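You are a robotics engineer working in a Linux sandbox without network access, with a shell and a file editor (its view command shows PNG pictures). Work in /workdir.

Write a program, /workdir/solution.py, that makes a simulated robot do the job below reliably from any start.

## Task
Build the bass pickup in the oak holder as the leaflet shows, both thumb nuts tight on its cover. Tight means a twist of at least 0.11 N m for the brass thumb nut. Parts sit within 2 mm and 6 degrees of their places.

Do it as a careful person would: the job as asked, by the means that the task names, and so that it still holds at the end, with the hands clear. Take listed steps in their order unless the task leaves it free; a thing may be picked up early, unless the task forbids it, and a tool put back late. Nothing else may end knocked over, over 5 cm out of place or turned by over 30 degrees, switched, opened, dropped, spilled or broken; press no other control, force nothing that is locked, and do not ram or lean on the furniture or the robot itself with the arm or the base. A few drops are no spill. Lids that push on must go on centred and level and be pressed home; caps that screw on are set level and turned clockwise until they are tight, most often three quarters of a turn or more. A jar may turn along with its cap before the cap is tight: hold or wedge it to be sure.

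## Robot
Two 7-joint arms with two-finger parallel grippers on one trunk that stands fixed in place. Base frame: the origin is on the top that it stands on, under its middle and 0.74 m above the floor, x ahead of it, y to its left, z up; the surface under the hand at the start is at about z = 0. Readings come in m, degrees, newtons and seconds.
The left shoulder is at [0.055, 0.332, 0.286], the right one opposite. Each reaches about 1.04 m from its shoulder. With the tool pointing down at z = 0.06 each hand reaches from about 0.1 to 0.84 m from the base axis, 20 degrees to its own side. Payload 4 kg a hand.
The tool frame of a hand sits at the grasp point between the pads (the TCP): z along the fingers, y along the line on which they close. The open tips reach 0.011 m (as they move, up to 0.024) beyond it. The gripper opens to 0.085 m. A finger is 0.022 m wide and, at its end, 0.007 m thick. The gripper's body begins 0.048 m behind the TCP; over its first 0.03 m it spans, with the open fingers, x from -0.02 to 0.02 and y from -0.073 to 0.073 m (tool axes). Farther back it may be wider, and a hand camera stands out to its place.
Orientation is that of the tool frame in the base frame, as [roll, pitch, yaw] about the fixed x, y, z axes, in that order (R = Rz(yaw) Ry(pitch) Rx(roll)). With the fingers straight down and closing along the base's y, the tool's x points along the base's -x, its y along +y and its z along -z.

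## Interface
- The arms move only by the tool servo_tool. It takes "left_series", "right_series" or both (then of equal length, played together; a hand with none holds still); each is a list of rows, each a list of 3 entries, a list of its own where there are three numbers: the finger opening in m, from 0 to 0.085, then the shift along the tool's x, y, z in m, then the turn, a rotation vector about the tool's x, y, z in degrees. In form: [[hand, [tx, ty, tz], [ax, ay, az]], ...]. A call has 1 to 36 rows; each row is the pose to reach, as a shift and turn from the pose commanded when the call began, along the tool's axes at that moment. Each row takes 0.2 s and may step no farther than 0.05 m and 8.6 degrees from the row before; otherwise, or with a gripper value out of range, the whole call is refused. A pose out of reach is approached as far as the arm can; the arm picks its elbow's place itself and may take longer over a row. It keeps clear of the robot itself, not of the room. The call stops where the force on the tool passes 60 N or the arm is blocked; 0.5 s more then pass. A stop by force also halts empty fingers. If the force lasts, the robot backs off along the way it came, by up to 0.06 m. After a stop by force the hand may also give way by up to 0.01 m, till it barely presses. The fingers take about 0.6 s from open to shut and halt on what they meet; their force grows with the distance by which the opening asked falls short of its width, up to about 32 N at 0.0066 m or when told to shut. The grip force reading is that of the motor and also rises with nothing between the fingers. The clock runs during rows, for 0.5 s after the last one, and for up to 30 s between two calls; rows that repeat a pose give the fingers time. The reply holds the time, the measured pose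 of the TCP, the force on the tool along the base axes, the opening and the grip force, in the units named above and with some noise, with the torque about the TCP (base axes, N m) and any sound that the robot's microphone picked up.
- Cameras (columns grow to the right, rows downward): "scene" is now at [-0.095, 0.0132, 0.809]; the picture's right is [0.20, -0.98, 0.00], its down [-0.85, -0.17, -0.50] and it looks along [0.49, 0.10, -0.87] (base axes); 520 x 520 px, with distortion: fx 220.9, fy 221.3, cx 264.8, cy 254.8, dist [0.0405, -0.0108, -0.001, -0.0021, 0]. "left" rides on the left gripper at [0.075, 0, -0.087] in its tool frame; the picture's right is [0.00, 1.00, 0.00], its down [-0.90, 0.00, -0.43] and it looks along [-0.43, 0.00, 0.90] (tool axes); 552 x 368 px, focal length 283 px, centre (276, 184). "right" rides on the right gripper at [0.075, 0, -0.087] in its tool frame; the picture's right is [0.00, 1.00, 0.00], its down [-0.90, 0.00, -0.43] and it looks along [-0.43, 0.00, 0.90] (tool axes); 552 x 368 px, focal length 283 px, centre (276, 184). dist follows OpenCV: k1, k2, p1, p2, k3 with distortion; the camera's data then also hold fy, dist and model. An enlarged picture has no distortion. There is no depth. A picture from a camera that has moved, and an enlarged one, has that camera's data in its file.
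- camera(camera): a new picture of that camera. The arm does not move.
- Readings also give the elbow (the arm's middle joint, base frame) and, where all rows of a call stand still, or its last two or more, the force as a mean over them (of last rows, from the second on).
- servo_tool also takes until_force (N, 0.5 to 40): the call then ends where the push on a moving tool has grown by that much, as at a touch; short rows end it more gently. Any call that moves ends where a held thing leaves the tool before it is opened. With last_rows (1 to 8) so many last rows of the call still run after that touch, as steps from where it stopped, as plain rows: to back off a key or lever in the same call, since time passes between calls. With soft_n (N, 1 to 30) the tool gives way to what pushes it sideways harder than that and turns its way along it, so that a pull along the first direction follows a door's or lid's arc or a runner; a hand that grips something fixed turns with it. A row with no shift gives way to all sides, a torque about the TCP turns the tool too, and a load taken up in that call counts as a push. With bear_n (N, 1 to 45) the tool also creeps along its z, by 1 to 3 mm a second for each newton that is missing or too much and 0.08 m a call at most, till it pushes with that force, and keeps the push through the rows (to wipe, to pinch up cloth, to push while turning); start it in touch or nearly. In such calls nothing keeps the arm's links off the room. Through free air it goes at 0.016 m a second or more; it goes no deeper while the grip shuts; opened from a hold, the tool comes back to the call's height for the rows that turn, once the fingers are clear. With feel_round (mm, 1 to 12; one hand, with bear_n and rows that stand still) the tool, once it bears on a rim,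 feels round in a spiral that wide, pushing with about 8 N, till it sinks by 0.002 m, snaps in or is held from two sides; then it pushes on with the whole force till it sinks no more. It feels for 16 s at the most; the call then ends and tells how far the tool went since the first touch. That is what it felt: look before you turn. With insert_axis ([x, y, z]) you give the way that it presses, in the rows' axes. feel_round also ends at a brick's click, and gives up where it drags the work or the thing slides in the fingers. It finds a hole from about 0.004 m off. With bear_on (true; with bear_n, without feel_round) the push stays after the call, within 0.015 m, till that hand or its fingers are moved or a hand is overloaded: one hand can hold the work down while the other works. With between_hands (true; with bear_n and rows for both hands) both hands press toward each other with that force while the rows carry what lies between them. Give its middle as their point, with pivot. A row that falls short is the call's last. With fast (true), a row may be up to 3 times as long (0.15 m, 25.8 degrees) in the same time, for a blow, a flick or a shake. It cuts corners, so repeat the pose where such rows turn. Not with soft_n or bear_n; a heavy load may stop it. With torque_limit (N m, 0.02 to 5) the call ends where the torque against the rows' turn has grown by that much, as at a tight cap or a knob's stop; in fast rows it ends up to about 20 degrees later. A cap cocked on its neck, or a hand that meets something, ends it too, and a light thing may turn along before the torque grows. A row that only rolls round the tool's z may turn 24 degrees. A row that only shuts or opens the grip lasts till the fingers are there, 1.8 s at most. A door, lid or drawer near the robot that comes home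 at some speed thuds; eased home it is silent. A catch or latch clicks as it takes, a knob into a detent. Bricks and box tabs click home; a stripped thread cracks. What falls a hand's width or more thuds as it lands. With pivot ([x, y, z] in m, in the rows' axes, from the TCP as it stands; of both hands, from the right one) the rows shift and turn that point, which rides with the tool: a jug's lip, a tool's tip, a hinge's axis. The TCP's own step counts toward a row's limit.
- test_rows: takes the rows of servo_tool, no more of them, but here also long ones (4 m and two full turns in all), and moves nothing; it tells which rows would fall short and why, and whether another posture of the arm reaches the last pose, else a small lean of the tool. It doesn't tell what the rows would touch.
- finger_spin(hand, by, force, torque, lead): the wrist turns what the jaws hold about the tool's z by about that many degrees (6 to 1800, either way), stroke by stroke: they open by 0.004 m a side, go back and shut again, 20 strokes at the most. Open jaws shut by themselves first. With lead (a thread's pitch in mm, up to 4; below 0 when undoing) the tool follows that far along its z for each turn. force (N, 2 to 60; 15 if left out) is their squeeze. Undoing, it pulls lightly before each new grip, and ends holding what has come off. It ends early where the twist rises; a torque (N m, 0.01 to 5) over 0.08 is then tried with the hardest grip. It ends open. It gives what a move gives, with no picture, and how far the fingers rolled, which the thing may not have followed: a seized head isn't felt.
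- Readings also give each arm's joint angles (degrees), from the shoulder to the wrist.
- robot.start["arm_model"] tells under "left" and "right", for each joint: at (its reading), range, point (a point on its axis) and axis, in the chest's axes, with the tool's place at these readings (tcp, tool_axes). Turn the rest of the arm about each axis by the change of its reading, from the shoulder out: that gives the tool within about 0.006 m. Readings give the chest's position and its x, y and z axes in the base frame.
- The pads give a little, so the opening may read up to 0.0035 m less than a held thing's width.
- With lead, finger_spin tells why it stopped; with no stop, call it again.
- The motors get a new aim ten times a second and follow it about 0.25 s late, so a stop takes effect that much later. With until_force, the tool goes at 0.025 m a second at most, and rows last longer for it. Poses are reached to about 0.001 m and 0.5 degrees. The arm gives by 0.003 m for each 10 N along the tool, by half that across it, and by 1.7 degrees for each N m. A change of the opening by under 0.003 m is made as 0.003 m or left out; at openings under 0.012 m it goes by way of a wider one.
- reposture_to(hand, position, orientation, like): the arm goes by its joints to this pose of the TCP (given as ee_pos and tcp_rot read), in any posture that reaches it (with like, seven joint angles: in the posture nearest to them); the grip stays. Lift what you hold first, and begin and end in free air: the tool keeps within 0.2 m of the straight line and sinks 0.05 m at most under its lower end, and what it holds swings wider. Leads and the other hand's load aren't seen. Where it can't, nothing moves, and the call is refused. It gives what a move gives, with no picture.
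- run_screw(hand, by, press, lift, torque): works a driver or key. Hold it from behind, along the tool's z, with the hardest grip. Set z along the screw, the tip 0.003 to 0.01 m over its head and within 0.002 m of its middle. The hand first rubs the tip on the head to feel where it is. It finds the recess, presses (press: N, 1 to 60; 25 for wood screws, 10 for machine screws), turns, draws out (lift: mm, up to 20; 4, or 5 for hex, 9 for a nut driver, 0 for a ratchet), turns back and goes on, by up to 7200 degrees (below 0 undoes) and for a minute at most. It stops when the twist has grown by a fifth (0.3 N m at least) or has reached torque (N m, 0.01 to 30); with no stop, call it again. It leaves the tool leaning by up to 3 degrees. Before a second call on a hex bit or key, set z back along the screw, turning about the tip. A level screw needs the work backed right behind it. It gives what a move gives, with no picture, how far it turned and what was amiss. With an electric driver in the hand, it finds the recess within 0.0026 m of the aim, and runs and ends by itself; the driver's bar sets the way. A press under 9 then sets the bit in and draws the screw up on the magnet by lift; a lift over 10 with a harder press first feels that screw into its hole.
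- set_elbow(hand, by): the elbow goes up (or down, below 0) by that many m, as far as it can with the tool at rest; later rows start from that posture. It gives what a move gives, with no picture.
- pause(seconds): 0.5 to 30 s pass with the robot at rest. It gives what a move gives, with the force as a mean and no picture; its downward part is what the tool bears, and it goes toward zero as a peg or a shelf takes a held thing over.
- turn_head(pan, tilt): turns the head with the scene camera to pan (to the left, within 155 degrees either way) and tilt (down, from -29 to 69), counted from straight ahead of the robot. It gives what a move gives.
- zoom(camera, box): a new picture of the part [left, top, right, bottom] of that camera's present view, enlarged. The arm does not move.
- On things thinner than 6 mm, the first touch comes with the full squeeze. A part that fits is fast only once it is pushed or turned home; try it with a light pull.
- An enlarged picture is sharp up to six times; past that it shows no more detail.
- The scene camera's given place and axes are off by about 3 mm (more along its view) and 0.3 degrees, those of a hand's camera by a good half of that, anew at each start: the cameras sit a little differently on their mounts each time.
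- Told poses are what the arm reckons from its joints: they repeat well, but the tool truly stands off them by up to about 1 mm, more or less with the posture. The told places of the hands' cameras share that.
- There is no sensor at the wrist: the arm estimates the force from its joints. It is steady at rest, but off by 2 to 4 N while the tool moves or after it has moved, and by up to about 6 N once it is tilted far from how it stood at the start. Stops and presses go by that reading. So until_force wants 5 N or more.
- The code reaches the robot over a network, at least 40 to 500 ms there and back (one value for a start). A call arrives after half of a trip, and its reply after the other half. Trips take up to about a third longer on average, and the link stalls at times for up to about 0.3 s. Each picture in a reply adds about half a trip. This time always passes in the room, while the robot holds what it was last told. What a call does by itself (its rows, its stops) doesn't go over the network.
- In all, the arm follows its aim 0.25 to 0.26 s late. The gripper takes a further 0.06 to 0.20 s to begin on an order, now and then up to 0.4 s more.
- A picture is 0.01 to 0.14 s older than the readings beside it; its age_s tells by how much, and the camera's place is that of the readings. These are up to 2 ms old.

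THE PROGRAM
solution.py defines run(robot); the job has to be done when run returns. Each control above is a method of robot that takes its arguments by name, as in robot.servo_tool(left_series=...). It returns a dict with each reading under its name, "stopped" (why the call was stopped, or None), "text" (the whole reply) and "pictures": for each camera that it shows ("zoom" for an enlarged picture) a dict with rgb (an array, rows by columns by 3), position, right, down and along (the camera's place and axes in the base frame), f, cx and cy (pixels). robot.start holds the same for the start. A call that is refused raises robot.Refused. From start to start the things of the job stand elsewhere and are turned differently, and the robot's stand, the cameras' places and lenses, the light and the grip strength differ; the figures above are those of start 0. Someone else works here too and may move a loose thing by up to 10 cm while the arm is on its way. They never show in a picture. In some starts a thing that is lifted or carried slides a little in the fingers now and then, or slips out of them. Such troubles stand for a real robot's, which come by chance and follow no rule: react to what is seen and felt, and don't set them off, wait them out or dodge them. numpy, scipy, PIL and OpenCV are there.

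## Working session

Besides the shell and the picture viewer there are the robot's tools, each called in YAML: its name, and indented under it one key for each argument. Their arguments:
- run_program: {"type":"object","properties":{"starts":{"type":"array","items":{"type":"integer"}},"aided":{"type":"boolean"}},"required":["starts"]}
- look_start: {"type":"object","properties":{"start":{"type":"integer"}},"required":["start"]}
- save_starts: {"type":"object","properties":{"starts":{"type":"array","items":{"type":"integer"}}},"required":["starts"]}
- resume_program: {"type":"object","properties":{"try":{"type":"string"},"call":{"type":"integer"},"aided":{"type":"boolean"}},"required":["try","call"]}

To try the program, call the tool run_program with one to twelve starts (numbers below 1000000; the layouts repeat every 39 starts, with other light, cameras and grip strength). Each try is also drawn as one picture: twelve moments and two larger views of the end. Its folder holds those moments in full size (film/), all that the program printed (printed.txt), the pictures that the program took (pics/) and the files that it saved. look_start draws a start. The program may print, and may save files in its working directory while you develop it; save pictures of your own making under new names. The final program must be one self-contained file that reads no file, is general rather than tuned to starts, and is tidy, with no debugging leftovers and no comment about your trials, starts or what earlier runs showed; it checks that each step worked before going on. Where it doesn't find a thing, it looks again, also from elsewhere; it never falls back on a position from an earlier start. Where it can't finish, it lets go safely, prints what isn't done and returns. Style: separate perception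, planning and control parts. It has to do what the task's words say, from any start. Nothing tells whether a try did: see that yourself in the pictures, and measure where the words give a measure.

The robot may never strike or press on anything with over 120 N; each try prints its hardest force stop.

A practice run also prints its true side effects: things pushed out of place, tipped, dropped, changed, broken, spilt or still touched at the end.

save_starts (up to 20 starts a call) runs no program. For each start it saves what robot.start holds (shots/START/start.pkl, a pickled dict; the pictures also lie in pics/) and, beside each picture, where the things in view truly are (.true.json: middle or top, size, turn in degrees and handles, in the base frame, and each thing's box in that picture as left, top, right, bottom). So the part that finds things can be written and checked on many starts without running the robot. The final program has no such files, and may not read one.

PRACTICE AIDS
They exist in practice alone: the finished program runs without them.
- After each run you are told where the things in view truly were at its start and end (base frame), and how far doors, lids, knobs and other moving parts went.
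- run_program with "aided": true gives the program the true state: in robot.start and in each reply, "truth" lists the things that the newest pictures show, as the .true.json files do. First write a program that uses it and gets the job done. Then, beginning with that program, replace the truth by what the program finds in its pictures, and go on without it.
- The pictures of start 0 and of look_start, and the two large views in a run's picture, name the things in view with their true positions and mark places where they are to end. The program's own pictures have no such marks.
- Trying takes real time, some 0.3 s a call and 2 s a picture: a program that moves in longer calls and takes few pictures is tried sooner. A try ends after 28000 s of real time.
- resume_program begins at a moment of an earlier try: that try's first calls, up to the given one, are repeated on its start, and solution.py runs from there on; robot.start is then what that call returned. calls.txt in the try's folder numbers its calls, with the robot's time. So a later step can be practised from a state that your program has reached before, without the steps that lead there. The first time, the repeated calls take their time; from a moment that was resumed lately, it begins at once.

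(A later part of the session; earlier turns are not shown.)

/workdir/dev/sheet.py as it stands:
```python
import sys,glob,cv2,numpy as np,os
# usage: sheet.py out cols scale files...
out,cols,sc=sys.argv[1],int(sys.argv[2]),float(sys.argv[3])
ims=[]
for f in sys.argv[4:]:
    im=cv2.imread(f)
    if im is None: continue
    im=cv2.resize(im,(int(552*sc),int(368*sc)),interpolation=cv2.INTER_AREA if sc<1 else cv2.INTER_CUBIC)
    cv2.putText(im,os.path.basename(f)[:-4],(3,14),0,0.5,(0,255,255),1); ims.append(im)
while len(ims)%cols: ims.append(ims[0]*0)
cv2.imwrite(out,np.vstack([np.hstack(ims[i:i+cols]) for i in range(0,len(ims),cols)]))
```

run_program:
  starts: [1,3,6,7,8,9,10,11,12,13,14,15]
  aided: true

```text
start 1: the program ran to its end; ended at 18 s after 11 calls; force stops 0; side effects: none; picture: runs/012_start1/film.png
truly, at the start (base frame, m): pickup base plate middle [0.118, -0.078, 0.019], turned 90.0 degrees; bar magnet middle [0.474, -0.067, 0.003], turned -96.0 degrees; wound coil middle [0.444, 0.084, 0.007], turned 32.0 degrees; bar magnet middle [0.532, -0.18, 0.003], turned -107.0 degrees; wound coil middle [0.415, 0.235, 0.007], turned -102.0 degrees; steel pole middle [0.462, 0.247, 0.01], turned 123.0 degrees; steel pole middle [0.263, 0.081, 0.01], turned 129.0 degrees; steel pole middle [0.503, 0.331, 0.01], turned 3.0 degrees; steel pole middle [0.258, 0.135, 0.01], turned 126.0 degrees; steel pole middle [0.346, 0.302, 0.01], turned 114.0 degrees; steel pole middle [0.291, -0.031, 0.01], turned -112.0 degrees; steel pole middle [0.179, 0.046, 0.01], turned -135.0 degrees; steel pole middle [0.353, 0.238, 0.01], turned 151.0 degrees; pickup cover middle [0.298, -0.138, 0.012], turned -112.0 degrees; brass thumb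 nut middle [0.19, 0.387, 0.006], turned 122.0 degrees; brass thumb nut middle [0.336, -0.246, 0.006], turned 12.0 degrees
truly, at the end (base frame, m): pickup base plate middle [0.118, -0.078, 0.019], turned 90.0 degrees; bar magnet middle [0.474, -0.067, 0.003], turned -96.0 degrees; wound coil middle [0.444, 0.084, 0.007], turned 32.0 degrees; bar magnet middle [0.532, -0.18, 0.003], turned -107.0 degrees; wound coil middle [0.415, 0.235, 0.007], turned -102.0 degrees; steel pole middle [0.462, 0.247, 0.01], turned 123.0 degrees; steel pole middle [0.263, 0.081, 0.01], turned 129.0 degrees; steel pole middle [0.503, 0.331, 0.01], turned 3.0 degrees; steel pole middle [0.258, 0.135, 0.01], turned 126.0 degrees; steel pole middle [0.346, 0.302, 0.01], turned 114.0 degrees; steel pole middle [0.291, -0.031, 0.01], turned -112.0 degrees; steel pole middle [0.179, 0.046, 0.01], turned -135.0 degrees; steel pole middle [0.353, 0.238, 0.01], turned 151.0 degrees; pickup cover middle [0.298, -0.138, 0.012], turned -112.0 degrees; brass thumb nut middle [0.19, 0.387, 0.006], turned 122.0 degrees
Traceback (most recent call last):
  File "solution.py", line 477, in run
    _run(REC)
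    ~~~~^^^^^
  File "solution.py", line 442, in run
    q=Q[ok];q=q[sp.clearance(q)>5];go('right','left',q[norm(q-a.q).argmin()]);robot.camera(camera='right')
                                                       ~~~~~~~~~~~~~~~~~~^^
ValueError: attempt to get argmin of an empty sequence

real time 8 cpu 1

start 3: the program ran to its end; ended at 24 s after 13 calls; force stops 0; side effects: none; picture: runs/012_start3/film.png
truly, at the start (base frame, m): pickup base plate middle [0.133, 0.059, 0.019], turned -133.0 degrees; bar magnet middle [0.438, 0.047, 0.003], turned 22.0 degrees; wound coil middle [0.388, 0.427, 0.007], turned -87.0 degrees; bar magnet middle [0.429, -0.058, 0.003], turned 37.0 degrees; wound coil middle [0.481, 0.467, 0.007], turned -55.0 degrees; steel pole middle [0.438, 0.198, 0.01], turned 177.0 degrees; steel pole middle [0.369, 0.304, 0.01], turned 143.0 degrees; steel pole middle [0.333, 0.379, 0.01], turned -7.0 degrees; steel pole middle [0.395, 0.118, 0.01], turned -77.0 degrees; steel pole middle [0.325, 0.321, 0.01], turned 144.0 degrees; steel pole middle [0.277, 0.123, 0.01], turned 152.0 degrees; pickup cover middle [0.307, -0.034, 0.012], turned -83.0 degrees; brass thumb nut middle [0.399, 0.255, 0.006], turned -177.0 degrees; pole block middle [0.259, 0.392, 0.006], turned -90.0 degrees; pickup leaflet middle [0.618, 0.177, 0.133], turned -90.0 degrees; burnt valve middle [0.296, -0.251, 0.063], turned -105.0 degrees
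truly, at the end (base frame, m): wound coil middle [0.388, 0.427, 0.007], turned -87.0 degrees; wound coil middle [0.481, 0.467, 0.007], turned -55.0 degrees; steel pole middle [0.438, 0.198, 0.01], turned 177.0 degrees; steel pole middle [0.284, 0.489, 0.01], turned -82.0 degrees; steel pole middle [0.369, 0.304, 0.01], turned 143.0 degrees; steel pole middle [0.333, 0.379, 0.01], turned -7.0 degrees; steel pole middle [0.395, 0.118, 0.01], turned -77.0 degrees; steel pole middle [0.325, 0.321, 0.01], turned 144.0 degrees; brass thumb nut middle [0.399, 0.255, 0.006], turned -177.0 degrees
real time 8 cpu 1

start 6: the program ran to its end; ended at 22 s after 13 calls; force stops 0; side effects: none; picture: runs/012_start6/film.png
truly, at the start (base frame, m): pickup base plate middle [0.185, -0.052, 0.019], turned -115.0 degrees; bar magnet middle [0.442, 0.09, 0.003], turned -30.0 degrees; bar magnet middle [0.446, -0.055, 0.003], turned -85.0 degrees; wound coil middle [0.451, 0.204, 0.007], turned -64.0 degrees; steel pole middle [0.3, 0.274, 0.01], turned 113.0 degrees; steel pole middle [0.359, 0.418, 0.01], turned 6.0 degrees; steel pole middle [0.432, 0.355, 0.01], turned 4.0 degrees; steel pole middle [0.272, 0.155, 0.01], turned -173.0 degrees; steel pole middle [0.447, 0.408, 0.01], turned -86.0 degrees; steel pole middle [0.319, 0.347, 0.01], turned 43.0 degrees; steel pole middle [0.394, 0.407, 0.01], turned -26.0 degrees; steel pole middle [0.389, 0.265, 0.01], turned 46.0 degrees; pickup cover middle [0.367, -0.058, 0.012], turned 86.0 degrees; brass thumb nut middle [0.417, 0.321, 0.006], turned 62.0 degrees; brass thumb nut middle [0.176, 0.135, 0.006], turned -60.0 degrees; pole block middle [0.259, 0.392, 0.006], turned -90.0 degrees
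truly, at the end (base frame, m): bar magnet middle [0.442, 0.09, 0.003], turned -30.0 degrees; wound coil middle [0.451, 0.204, 0.007], turned -64.0 degrees; steel pole middle [0.3, 0.274, 0.01], turned 113.0 degrees; steel pole middle [0.359, 0.418, 0.01], turned 6.0 degrees; steel pole middle [0.432, 0.355, 0.01], turned 4.0 degrees; steel pole middle [0.447, 0.408, 0.01], turned -86.0 degrees; steel pole middle [0.319, 0.347, 0.01], turned 43.0 degrees; steel pole middle [0.394, 0.407, 0.01], turned -26.0 degrees; steel pole middle [0.389, 0.265, 0.01], turned 46.0 degrees; brass thumb nut middle [0.417, 0.321, 0.006], turned 62.0 degrees
real time 8 cpu 1

start 7: the program ran to its end; ended at 24 s after 12 calls; force stops 0; side effects: none; picture: runs/012_start7/film.png
truly, at the start (base frame, m): pickup base plate middle [0.239, 0.078, 0.019], turned 88.0 degrees; bar magnet middle [0.206, 0.272, 0.003], turned -7.0 degrees; wound coil middle [0.434, 0.356, 0.007], turned 86.0 degrees; bar magnet middle [0.423, 0.147, 0.003], turned -116.0 degrees; wound coil middle [0.167, 0.379, 0.007], turned -51.0 degrees; steel pole middle [0.431, 0.268, 0.01], turned -96.0 degrees; steel pole middle [0.324, 0.546, 0.01], turned 19.0 degrees; steel pole middle [0.36, 0.509, 0.01], turned -124.0 degrees; steel pole middle [0.43, 0.46, 0.01], turned 139.0 degrees; steel pole middle [0.26, 0.212, 0.01], turned 43.0 degrees; steel pole middle [0.365, 0.407, 0.01], turned 148.0 degrees; pickup cover middle [0.359, -0.023, 0.012], turned 173.0 degrees; brass thumb nut middle [0.447, 0.074, 0.006], turned 139.0 degrees; burnt valve middle [0.296, -0.151, 0.063], turned -105.0 degrees; output valve middle [0.242, -0.151, 0.063], turned -62.0 degrees; burnt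 valve middle [0.296, -0.215, 0.063], turned -55.0 degrees
truly, at the end (base frame, m): wound coil middle [0.434, 0.356, 0.007], turned 86.0 degrees; bar magnet middle [0.423, 0.147, 0.003], turned -116.0 degrees; steel pole middle [0.431, 0.268, 0.01], turned -96.0 degrees; steel pole middle [0.324, 0.546, 0.01], turned 19.0 degrees; steel pole middle [0.36, 0.509, 0.01], turned -124.0 degrees; steel pole middle [0.43, 0.46, 0.01], turned 139.0 degrees; steel pole middle [0.26, 0.212, 0.01], turned 43.0 degrees; steel pole middle [0.365, 0.407, 0.01], turned 148.0 degrees
real time 9 cpu 0

start 8: the program ran to its end; ended at 18 s after 13 calls; force stops 0; side effects: none; picture: runs/012_start8/film.png
truly, at the start (base frame, m): pickup base plate middle [0.248, 0.319, 0.019], turned 113.0 degrees; bar magnet middle [0.247, 0.459, 0.003], turned -65.0 degrees; wound coil middle [0.24, 0.574, 0.007], turned 15.0 degrees; bar magnet middle [0.485, 0.211, 0.003], turned 47.0 degrees; wound coil middle [0.064, 0.634, 0.007], turned 111.0 degrees; steel pole middle [0.401, 0.555, 0.01], turned -152.0 degrees; steel pole middle [0.141, 0.528, 0.01], turned -55.0 degrees; steel pole middle [0.464, 0.509, 0.01], turned -69.0 degrees; steel pole middle [0.369, 0.726, 0.01], turned 2.0 degrees; steel pole middle [0.407, 0.353, 0.01], turned -170.0 degrees; steel pole middle [0.495, 0.543, 0.01], turned 59.0 degrees; steel pole middle [0.116, 0.715, 0.01], turned -95.0 degrees; steel pole middle [0.474, 0.589, 0.01], turned 44.0 degrees; steel pole middle [0.163, 0.766, 0.01], turned -135.0 degrees; steel pole middle [0.148, 0.559, 0.01], turned 80.0 degrees; pickup cover middle [0.462, 0.4, 0.012], turned -86.0 degrees
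truly, at the end (base frame, m): pickup base plate middle [0.248, 0.319, 0.019], turned 113.0 degrees; bar magnet middle [0.247, 0.459, 0.003], turned -65.0 degrees; wound coil middle [0.24, 0.574, 0.007], turned 15.0 degrees; wound coil middle [0.064, 0.634, 0.007], turned 111.0 degrees; steel pole middle [0.401, 0.555, 0.01], turned -152.0 degrees; steel pole middle [0.141, 0.528, 0.01], turned -55.0 degrees; steel pole middle [0.464, 0.509, 0.01], turned -69.0 degrees; steel pole middle [0.369, 0.726, 0.01], turned 2.0 degrees; steel pole middle [0.407, 0.353, 0.01], turned -170.0 degrees; steel pole middle [0.495, 0.543, 0.01], turned 59.0 degrees; steel pole middle [0.116, 0.715, 0.01], turned -95.0 degrees; steel pole middle [0.474, 0.589, 0.01], turned 44.0 degrees; steel pole middle [0.163, 0.766, 0.01], turned -135.0 degrees; steel pole middle [0.148, 0.559, 0.01], turned 80.0 degrees; pickup cover middle [0.462, 0.4, 0.012], turned -86.0 degrees; brass thumb nut middle [0.179, 0.523, 0.006], turned -37.0 degrees
real time 8 cpu 1

start 9: the program ran to its end; ended at 23 s after 12 calls; force stops 0; side effects: none; picture: runs/012_start9/film.png
truly, at the start (base frame, m): pickup base plate middle [0.178, -0.206, 0.019], turned 7.0 degrees; bar magnet middle [0.433, 0.016, 0.003], turned 114.0 degrees; wound coil middle [0.405, 0.268, 0.007], turned -86.0 degrees; bar magnet middle [0.435, -0.167, 0.003], turned -99.0 degrees; wound coil middle [0.456, 0.143, 0.007], turned -111.0 degrees; steel pole middle [0.359, 0.361, 0.01], turned -18.0 degrees; steel pole middle [0.43, -0.013, 0.01], turned 58.0 degrees; steel pole middle [0.484, 0.048, 0.01], turned -141.0 degrees; steel pole middle [0.32, 0.23, 0.01], turned -161.0 degrees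; pickup cover middle [0.347, -0.176, 0.012], turned 90.0 degrees; brass thumb nut middle [0.409, -0.098, 0.006], turned 155.0 degrees; pickup leaflet middle [0.618, 0.077, 0.133], turned -90.0 degrees; burnt valve middle [0.296, -0.351, 0.063], turned -105.0 degrees; pole block middle [0.259, 0.292, 0.006], turned -90.0 degrees; output valve middle [0.242, -0.351, 0.063], turned -62.0 degrees; burnt valve middle [0.296, -0.415, 0.063], turned -55.0 degrees
truly, at the end (base frame, m): bar magnet middle [0.433, 0.016, 0.003], turned 114.0 degrees; wound coil middle [0.405, 0.268, 0.007], turned -86.0 degrees; bar magnet middle [0.435, -0.167, 0.003], turned -99.0 degrees; wound coil middle [0.456, 0.143, 0.007], turned -111.0 degrees; steel pole middle [0.359, 0.361, 0.01], turned -18.0 degrees; steel pole middle [0.43, -0.013, 0.01], turned 58.0 degrees; steel pole middle [0.484, 0.048, 0.01], turned -141.0 degrees; steel pole middle [0.32, 0.23, 0.01], turned -161.0 degrees; pickup cover middle [0.347, -0.176, 0.012], turned 90.0 degrees; brass thumb nut middle [0.409, -0.098, 0.006], turned 155.0 degrees
real time 7 cpu 1

start 10: the program ran to its end; ended at 20 s after 11 calls; force stops 0; side effects: none; picture: runs/012_start10/film.png
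truly, at the start (base frame, m): pickup base plate middle [0.215, -0.141, 0.019], turned -83.0 degrees; bar magnet middle [0.315, -0.111, 0.003], turned 66.0 degrees; wound coil middle [0.389, 0.167, 0.007], turned 88.0 degrees; bar magnet middle [0.392, -0.084, 0.003], turned -122.0 degrees; wound coil middle [0.225, 0.066, 0.007], turned 95.0 degrees; steel pole middle [0.157, 0.174, 0.01], turned 7.0 degrees; steel pole middle [0.265, 0.179, 0.01], turned 83.0 degrees; steel pole middle [0.189, 0.311, 0.01], turned 133.0 degrees; steel pole middle [0.514, 0.339, 0.01], turned -77.0 degrees; steel pole middle [0.173, 0.13, 0.01], turned 23.0 degrees; steel pole middle [0.407, 0.349, 0.01], turned 169.0 degrees; steel pole middle [0.474, 0.366, 0.01], turned 95.0 degrees; steel pole middle [0.434, 0.029, 0.01], turned -16.0 degrees; steel pole middle [0.408, 0.247, 0.01], turned -62.0 degrees; pickup cover middle [0.466, 0.131, 0.012], turned -86.0 degrees; brass thumb nut middle [0.27, 0.101, 0.006], turned 109.0 degrees
truly, at the end (base frame, m): pickup base plate middle [0.215, -0.141, 0.019], turned -83.0 degrees; bar magnet middle [0.315, -0.111, 0.003], turned 66.0 degrees; wound coil middle [0.389, 0.167, 0.007], turned 88.0 degrees; bar magnet middle [0.392, -0.084, 0.003], turned -122.0 degrees; wound coil middle [0.225, 0.066, 0.007], turned 95.0 degrees; steel pole middle [0.157, 0.174, 0.01], turned 7.0 degrees; steel pole middle [0.265, 0.179, 0.01], turned 83.0 degrees; steel pole middle [0.189, 0.311, 0.01], turned 133.0 degrees; steel pole middle [0.514, 0.339, 0.01], turned -77.0 degrees; steel pole middle [0.173, 0.13, 0.01], turned 23.0 degrees; steel pole middle [0.407, 0.349, 0.01], turned 169.0 degrees; steel pole middle [0.474, 0.366,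 0.01], turned 95.0 degrees; steel pole middle [0.434, 0.029, 0.01], turned -16.0 degrees; steel pole middle [0.408, 0.247, 0.01], turned -62.0 degrees; pickup cover middle [0.466, 0.131, 0.012], turned -86.0 degrees; brass thumb nut middle [0.27, 0.101, 0.006], turned 109.0 degrees
real time 7 cpu 1

start 11: the program ran to its end; ended at 24 s after 12 calls; force stops 0; side effects: none; picture: runs/012_start11/film.png
truly, at the start (base frame, m): pickup base plate middle [0.19, 0.003, 0.019], turned -97.0 degrees; bar magnet middle [0.317, -0.057, 0.003], turned -110.0 degrees; bar magnet middle [0.416, 0.061, 0.003], turned 126.0 degrees; wound coil middle [0.483, 0.558, 0.007], turned -44.0 degrees; steel pole middle [0.261, 0.321, 0.01], turned -119.0 degrees; steel pole middle [0.437, 0.407, 0.01], turned -42.0 degrees; steel pole middle [0.379, 0.439, 0.01], turned -164.0 degrees; steel pole middle [0.319, 0.438, 0.01], turned -81.0 degrees; steel pole middle [0.399, 0.408, 0.01], turned 150.0 degrees; steel pole middle [0.265, 0.601, 0.01], turned 152.0 degrees; pickup cover middle [0.447, 0.229, 0.012], turned 115.0 degrees; brass thumb nut middle [0.253, 0.156, 0.006], turned -123.0 degrees; brass thumb nut middle [0.341, 0.024, 0.006], turned -156.0 degrees; burnt valve middle [0.296, -0.151, 0.063], turned -105.0 degrees; output valve middle [0.242, -0.151, 0.063], turned -62.0 degrees; pole block middle [0.259, 0.492, 0.006], turned -90.0 degrees
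truly, at the end (base frame, m): bar magnet middle [0.416, 0.061, 0.003], turned 126.0 degrees; wound coil middle [0.483, 0.558, 0.007], turned -44.0 degrees; steel pole middle [0.261, 0.321, 0.01], turned -119.0 degrees; steel pole middle [0.437, 0.407, 0.01], turned -42.0 degrees; steel pole middle [0.379, 0.439, 0.01], turned -164.0 degrees; steel pole middle [0.319, 0.438, 0.01], turned -81.0 degrees; steel pole middle [0.399, 0.408, 0.01], turned 150.0 degrees; steel pole middle [0.265, 0.601, 0.01], turned 152.0 degrees; pickup cover middle [0.447, 0.229, 0.012], turned 115.0 degrees; brass thumb nut middle [0.253, 0.156, 0.006], turned -123.0 degrees
real time 7 cpu 1

start 12: the program ran to its end; ended at 21 s after 12 calls; force stops 0; side effects: none; picture: runs/012_start12/film.png
truly, at the start (base frame, m): pickup base plate middle [0.161, 0.113, 0.019], turned 88.0 degrees; bar magnet middle [0.475, 0.368, 0.003], turned 82.0 degrees; wound coil middle [0.061, 0.478, 0.007], turned -85.0 degrees; bar magnet middle [0.404, 0.116, 0.003], turned 69.0 degrees; wound coil middle [0.402, 0.448, 0.007], turned -89.0 degrees; steel pole middle [0.323, 0.504, 0.01], turned -146.0 degrees; steel pole middle [0.451, 0.291, 0.01], turned 150.0 degrees; steel pole middle [0.223, 0.34, 0.01], turned 136.0 degrees; steel pole middle [0.447, 0.205, 0.01], turned -122.0 degrees; steel pole middle [0.442, 0.57, 0.01], turned -77.0 degrees; steel pole middle [0.252, 0.388, 0.01], turned -67.0 degrees; steel pole middle [0.448, 0.249, 0.01], turned -158.0 degrees; steel pole middle [0.451, 0.342, 0.005], turned 84.0 degrees; pickup cover middle [0.291, 0.031, 0.012], turned 80.0 degrees; brass thumb nut middle [0.269, 0.162, 0.006], turned -161.0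 degrees; brass thumb nut middle [0.39, 0.22, 0.006], turned -113.0 degrees
truly, at the end (base frame, m): bar magnet middle [0.475, 0.368, 0.003], turned 82.0 degrees; bar magnet middle [0.404, 0.116, 0.003], turned 69.0 degrees; wound coil middle [0.402, 0.448, 0.007], turned -89.0 degrees; steel pole middle [0.323, 0.504, 0.01], turned -146.0 degrees; steel pole middle [0.451, 0.291, 0.01], turned 150.0 degrees; steel pole middle [0.203, 0.406, 0.01], turned -157.0 degrees; steel pole middle [0.223, 0.34, 0.01], turned 136.0 degrees; steel pole middle [0.447, 0.205, 0.01], turned -122.0 degrees; steel pole middle [0.442, 0.57, 0.01], turned -77.0 degrees; steel pole middle [0.252, 0.388, 0.01], turned -67.0 degrees; steel pole middle [0.448, 0.249, 0.01], turned -158.0 degrees; steel pole middle [0.451, 0.342, 0.005], turned 84.0 degrees; brass thumb nut middle [0.269, 0.162, 0.006], turned -161.0 degrees; brass thumb nut middle [0.39, 0.22, 0.006], turned -113.0 degrees
real time 8 cpu 0

start 13: the program ran to its end; ended at 21 s after 13 calls; force stops 0; side effects: none; picture: runs/012_start13/film.png
truly, at the start (base frame, m): pickup base plate middle [0.41, -0.166, 0.019], turned 84.0 degrees; bar magnet middle [0.439, -0.01, 0.003], turned -121.0 degrees; wound coil middle [0.351, 0.265, 0.007], turned 87.0 degrees; bar magnet middle [0.32, -0.156, 0.003], turned 80.0 degrees; wound coil middle [0.451, 0.33, 0.007], turned 157.0 degrees; steel pole middle [0.381, 0.401, 0.01], turned 15.0 degrees; steel pole middle [0.435, 0.095, 0.01], turned 30.0 degrees; steel pole middle [0.162, 0.338, 0.01], turned -4.0 degrees; steel pole middle [0.422, 0.4, 0.01], turned 56.0 degrees; steel pole middle [0.386, -0.024, 0.01], turned -45.0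 degrees; steel pole middle [0.475, 0.132, 0.01], turned -98.0 degrees; steel pole middle [0.198, 0.218, 0.01], turned -85.0 degrees; steel pole middle [0.433, 0.234, 0.01], turned -67.0 degrees; steel pole middle [0.208, 0.165, 0.01], turned 26.0 degrees; pickup cover middle [0.201, -0.182, 0.012], turned 103.0 degrees; brass thumb nut middle [0.393, 0.245, 0.006], turned 146.0 degrees
truly, at the end (base frame, m): bar magnet middle [0.439, -0.01, 0.003], turned -121.0 degrees; wound coil middle [0.351, 0.265, 0.007], turned 87.0 degrees; wound coil middle [0.451, 0.33, 0.007], turned 157.0 degrees; steel pole middle [0.381, 0.401, 0.01], turned 15.0 degrees; steel pole middle [0.435, 0.095, 0.01], turned 30.0 degrees; steel pole middle [0.162, 0.338, 0.01], turned -4.0 degrees; steel pole middle [0.422, 0.4, 0.01], turned 56.0 degrees; steel pole middle [0.386, -0.024, 0.01], turned -45.0 degrees; steel pole middle [0.475, 0.132, 0.01], turned -98.0 degrees; steel pole middle [0.198, 0.218, 0.01], turned -85.0 degrees; steel pole middle [0.433, 0.234, 0.01], turned -67.0 degrees; steel pole middle [0.208, 0.165, 0.01], turned 26.0 degrees; brass thumb nut middle [0.393, 0.245, 0.006], turned 146.0 degrees
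real time 7 cpu 1

start 14: the program ran to its end; ended at 25 s after 14 calls; force stops 0; side effects: none; picture: runs/012_start14/film.png
truly, at the start (base frame, m): pickup base plate middle [0.168, -0.116, 0.019], turned -85.0 degrees; bar magnet middle [0.286, -0.105, 0.003], turned -19.0 degrees; wound coil middle [0.439, 0.171, 0.007], turned -91.0 degrees; bar magnet middle [0.384, -0.202, 0.003], turned 30.0 degrees; wound coil middle [0.125, 0.098, 0.007], turned -106.0 degrees; steel pole middle [0.476, 0.211, 0.01], turned -107.0 degrees; steel pole middle [0.402, 0.189, 0.01], turned -31.0 degrees; steel pole middle [0.49, 0.071, 0.01], turned 68.0 degrees; steel pole middle [0.451, 0.345, 0.01], turned 60.0 degrees; pickup cover middle [0.427, -0.051, 0.012], turned 23.0 degrees; brass thumb nut middle [0.404, 0.079, 0.006], turned 128.0 degrees; brass thumb nut middle [0.255, 0.05, 0.006], turned 110.0 degrees; pickup leaflet middle [0.618, 0.077, 0.133], turned -90.0 degrees; pole block middle [0.259, 0.292, 0.006], turned -90.0 degrees; burnt valve middle [0.296, -0.351, 0.063], turned -105.0 degrees; scrap tray middle [0.429, -0.381, 0.015], turned -90.0 degrees
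truly, at the end (base frame, m): wound coil middle [0.439, 0.171, 0.007], turned -91.0 degrees; steel pole middle [0.476, 0.211, 0.01], turned -107.0 degrees; steel pole middle [0.402, 0.189, 0.01], turned -31.0 degrees; steel pole middle [0.49, 0.071, 0.01], turned 68.0 degrees; steel pole middle [0.369, 0.275, 0.01], turned -50.0 degrees; steel pole middle [0.281, 0.188, 0.01], turned 66.0 degrees; steel pole middle [0.451, 0.345, 0.01], turned 60.0 degrees; steel pole middle [0.35, 0.24, 0.01], turned -140.0 degrees; brass thumb nut middle [0.404, 0.079, 0.006], turned 128.0 degrees
real time 9 cpu 1

start 15: the program ran to its end; ended at 24 s after 12 calls; force stops 0; side effects: none; picture: runs/012_start15/film.png
truly, at the start (base frame, m): pickup base plate middle [0.279, -0.239, 0.019], turned -4.0 degrees; bar magnet middle [0.488, -0.262, 0.003], turned 171.0 degrees; wound coil middle [0.364, 0.32, 0.007], turned -96.0 degrees; bar magnet middle [0.446, -0.019, 0.003], turned 143.0 degrees; wound coil middle [0.446, 0.27, 0.007], turned 29.0 degrees; steel pole middle [0.223, 0.059, 0.01], turned 164.0 degrees; steel pole middle [0.394, 0.064, 0.01], turned 173.0 degrees; steel pole middle [0.243, 0.014, 0.01], turned 117.0 degrees; steel pole middle [0.457, 0.363, 0.01], turned 103.0 degrees; steel pole middle [0.397, 0.192, 0.01], turned -161.0 degrees; steel pole middle [0.219, 0.404, 0.01], turned -27.0 degrees; steel pole middle [0.48, 0.138, 0.01], turned -147.0 degrees; steel pole middle [0.465, 0.046, 0.01], turned -35.0 degrees; pickup cover middle [0.326, -0.121, 0.012], turned -167.0 degrees; brass thumb nut middle [0.182, 0.311, 0.006], turned -97.0 degrees; brass thumb nut middle [0.19, 0.104, 0.006], turned -91.0 degrees
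truly, at the end (base frame, m): wound coil middle [0.364, 0.32, 0.007], turned -96.0 degrees; bar magnet middle [0.446, -0.019, 0.003], turned 143.0 degrees; wound coil middle [0.446, 0.27, 0.007], turned 29.0 degrees; steel pole middle [0.223, 0.059, 0.01], turned 164.0 degrees; steel pole middle [0.394, 0.064, 0.01], turned 173.0 degrees; steel pole middle [0.243, 0.014, 0.01], turned 117.0 degrees; steel pole middle [0.457, 0.363, 0.01], turned 103.0 degrees; steel pole middle [0.397, 0.192, 0.01], turned -161.0 degrees; steel pole middle [0.219, 0.404, 0.01], turned -27.0 degrees; steel pole middle [0.48, 0.138, 0.01], turned -147.0 degrees; steel pole middle [0.465, 0.046, 0.01], turned -35.0 degrees; brass thumb nut middle [0.182, 0.311, 0.006], turned -97.0 degrees; brass thumb nut middle [0.19, 0.104, 0.006], turned -91.0 degrees
real time 8 cpu 1
```

```bash
cd /workdir
ls runs/007_start0/pics | grep png | tr '\n' ' '; python3 dev/sheet.py /tmp/a.png 6 0.47 $(ls runs/007_start0/pics/*.png | tail -36)
```

```text
000_left.png 000_right.png 000_scene.png 007_right.png 011_right.png 013_right.png 017_right.png 023_right.png 026_right.png 029_right.png 032_right.png 038_right.png 042_right.png 044_right.png 048_right.png 054_right.png 058_right.png 060_right.png 064_right.png 070_right.png 074_right.png 076_right.png 080_right.png 086_right.png 089_right.png 092_right.png 095_right.png 101_right.png 105_right.png 107_right.png 111_right.png 117_right.png 120_right.png 123_right.png 126_right.png 129_right.png 132_right.png 135_right.png 137_zoom.png 
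```

View /tmp/a.png

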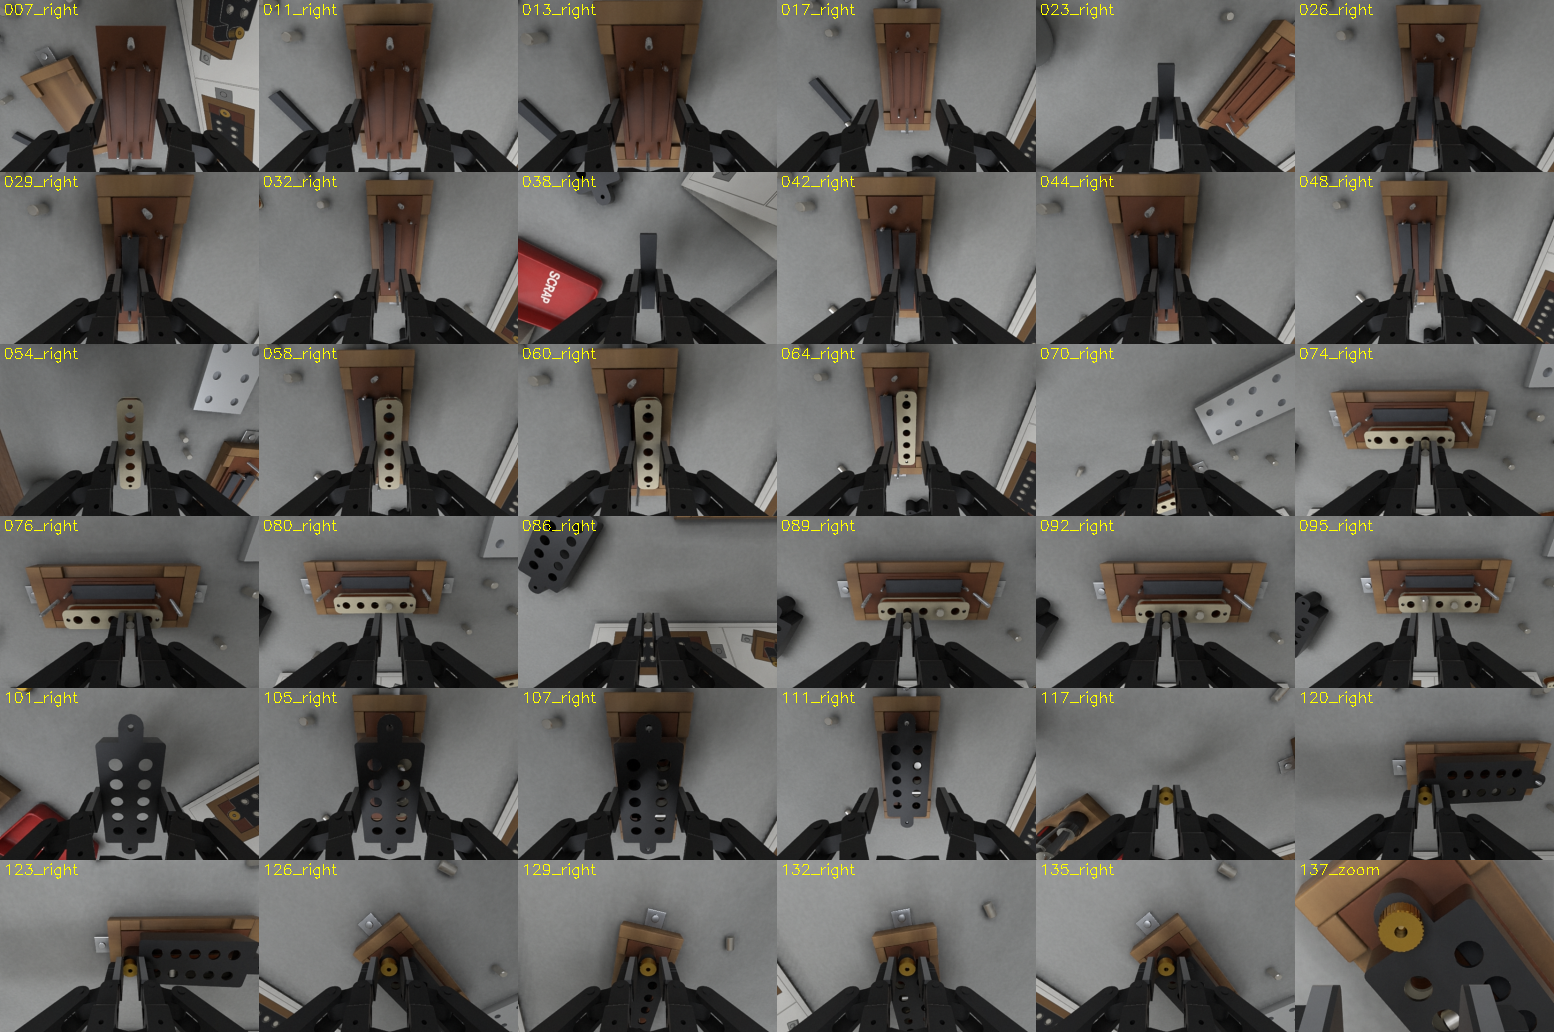

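```bash
cd /workdir; ls runs/006_start0/pics/*zoom.png | wc -l; python3 dev/sheet.py /tmp/a.png 5 0.56 $(ls runs/006_start0/pics/*zoom.png | head -30)
```

```text
43
```

View /tmp/a.png

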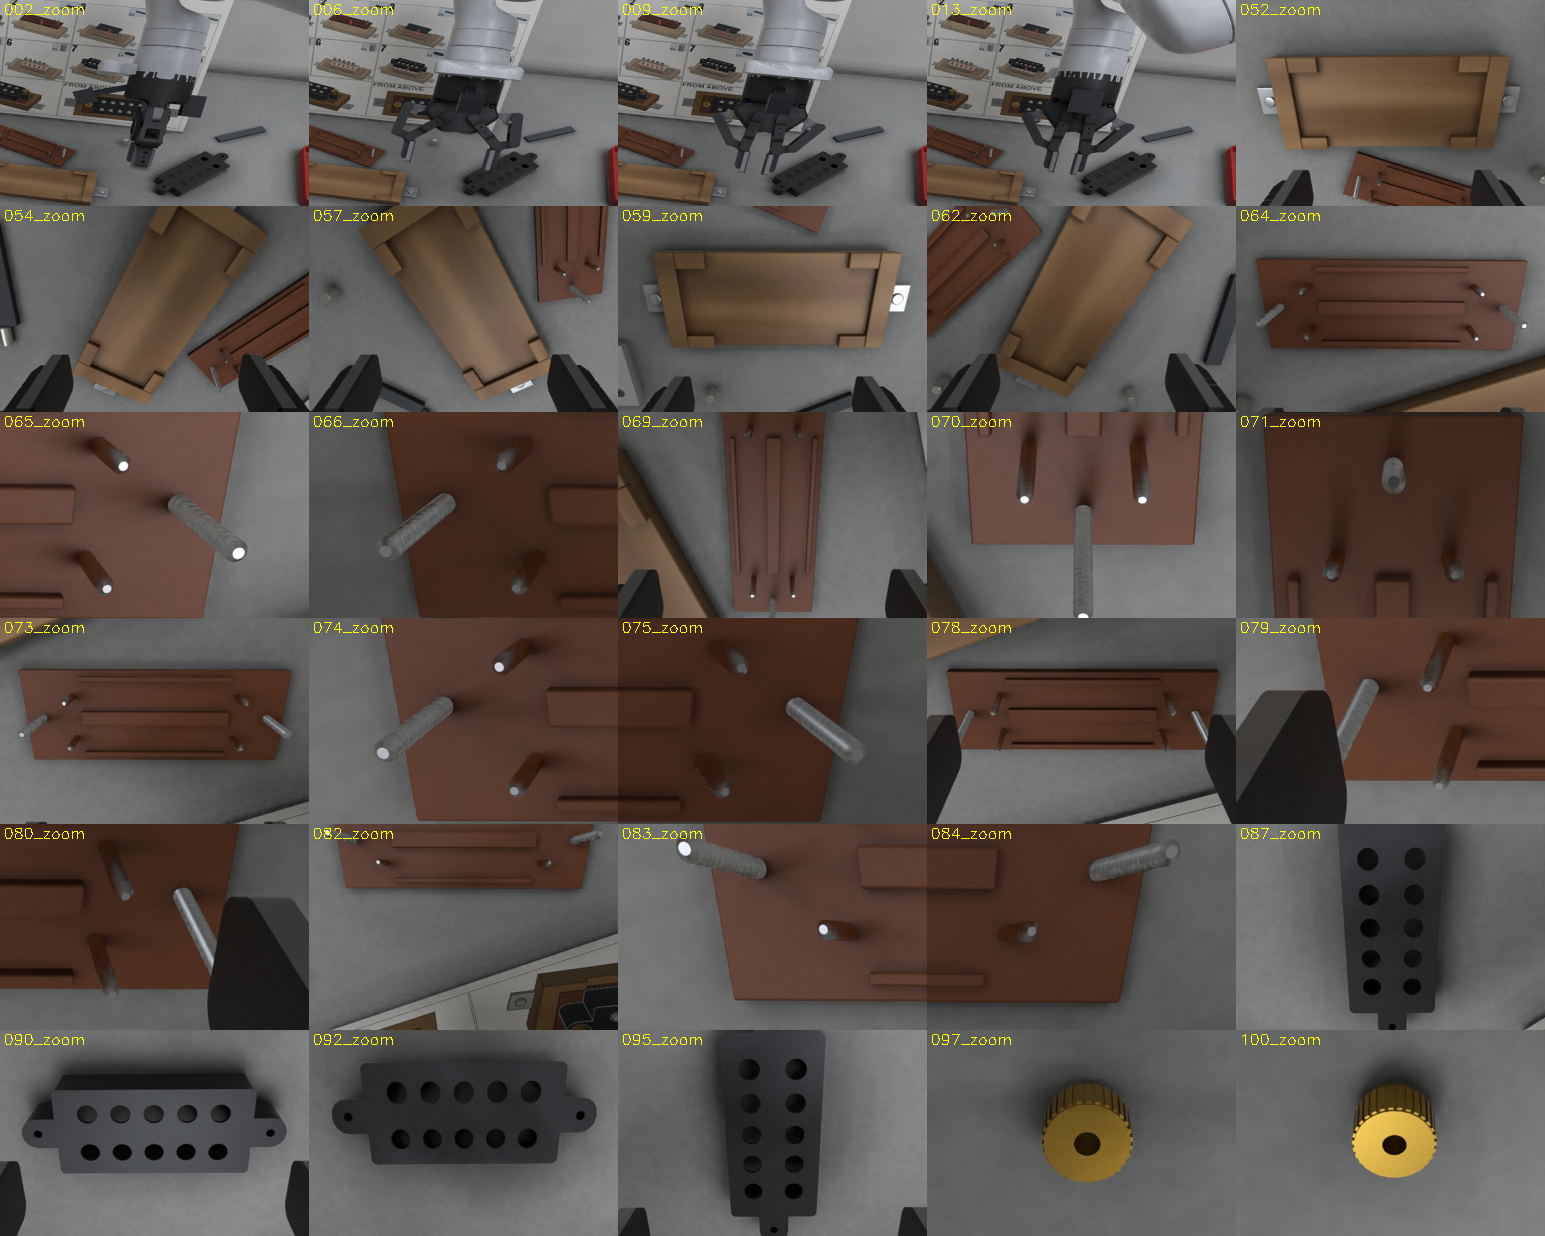

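```bash
cd /workdir && ls -la . src dev
```

```text
.:
total 60
drwxr-xr-x  8 agent agent  4096 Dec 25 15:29 .
drwxr-xr-x 22 root  root   4096 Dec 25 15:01 ..
drwxr-xr-x  2 agent agent  4096 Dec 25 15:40 dev
drwxr-xr-x  2 agent agent  4096 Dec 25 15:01 pics
drwxr-xr-x 32 agent agent  4096 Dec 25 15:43 runs
drwxr-xr-x 41 agent agent  4096 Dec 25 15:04 shots
-rw-r--r--  1 agent agent 22820 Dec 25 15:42 solution.py
drwxr-xr-x  2 agent agent  4096 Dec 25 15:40 src
drwxr-xr-x  3 agent agent  4096 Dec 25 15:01 start0

dev:
total 40
drwxr-xr-x 2 agent agent 4096 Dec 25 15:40 .
drwxr-xr-x 8 agent agent 4096 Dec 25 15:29 ..
-rw-r--r-- 1 agent agent 2116 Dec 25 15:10 base.py
-rw-r--r-- 1 agent agent 1222 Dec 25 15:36 hops.py
-rw-r--r-- 1 agent agent  423 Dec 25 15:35 lib.py
-rw-r--r-- 1 agent agent  553 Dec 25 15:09 load.py
-rw-r--r-- 1 agent agent 3825 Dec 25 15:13 meas.py
-rw-r--r-- 1 agent agent 1419 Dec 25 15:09 rec.py
-rw-r--r-- 1 agent agent  539 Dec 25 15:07 sheet.py
-rw-r--r-- 1 agent agent 3598 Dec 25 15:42 survey0.py

src:
total 32
drwxr-xr-x 2 agent agent  4096 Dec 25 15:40 .
drwxr-xr-x 8 agent agent  4096 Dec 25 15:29 ..
-rw-r--r-- 1 agent agent  3345 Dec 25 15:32 10_geometry.py
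-rw-r--r-- 1 agent agent  1172 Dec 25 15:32 20_drawings.py
-rw-r--r-- 1 agent agent 13286 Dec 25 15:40 40_kinematics.py
```

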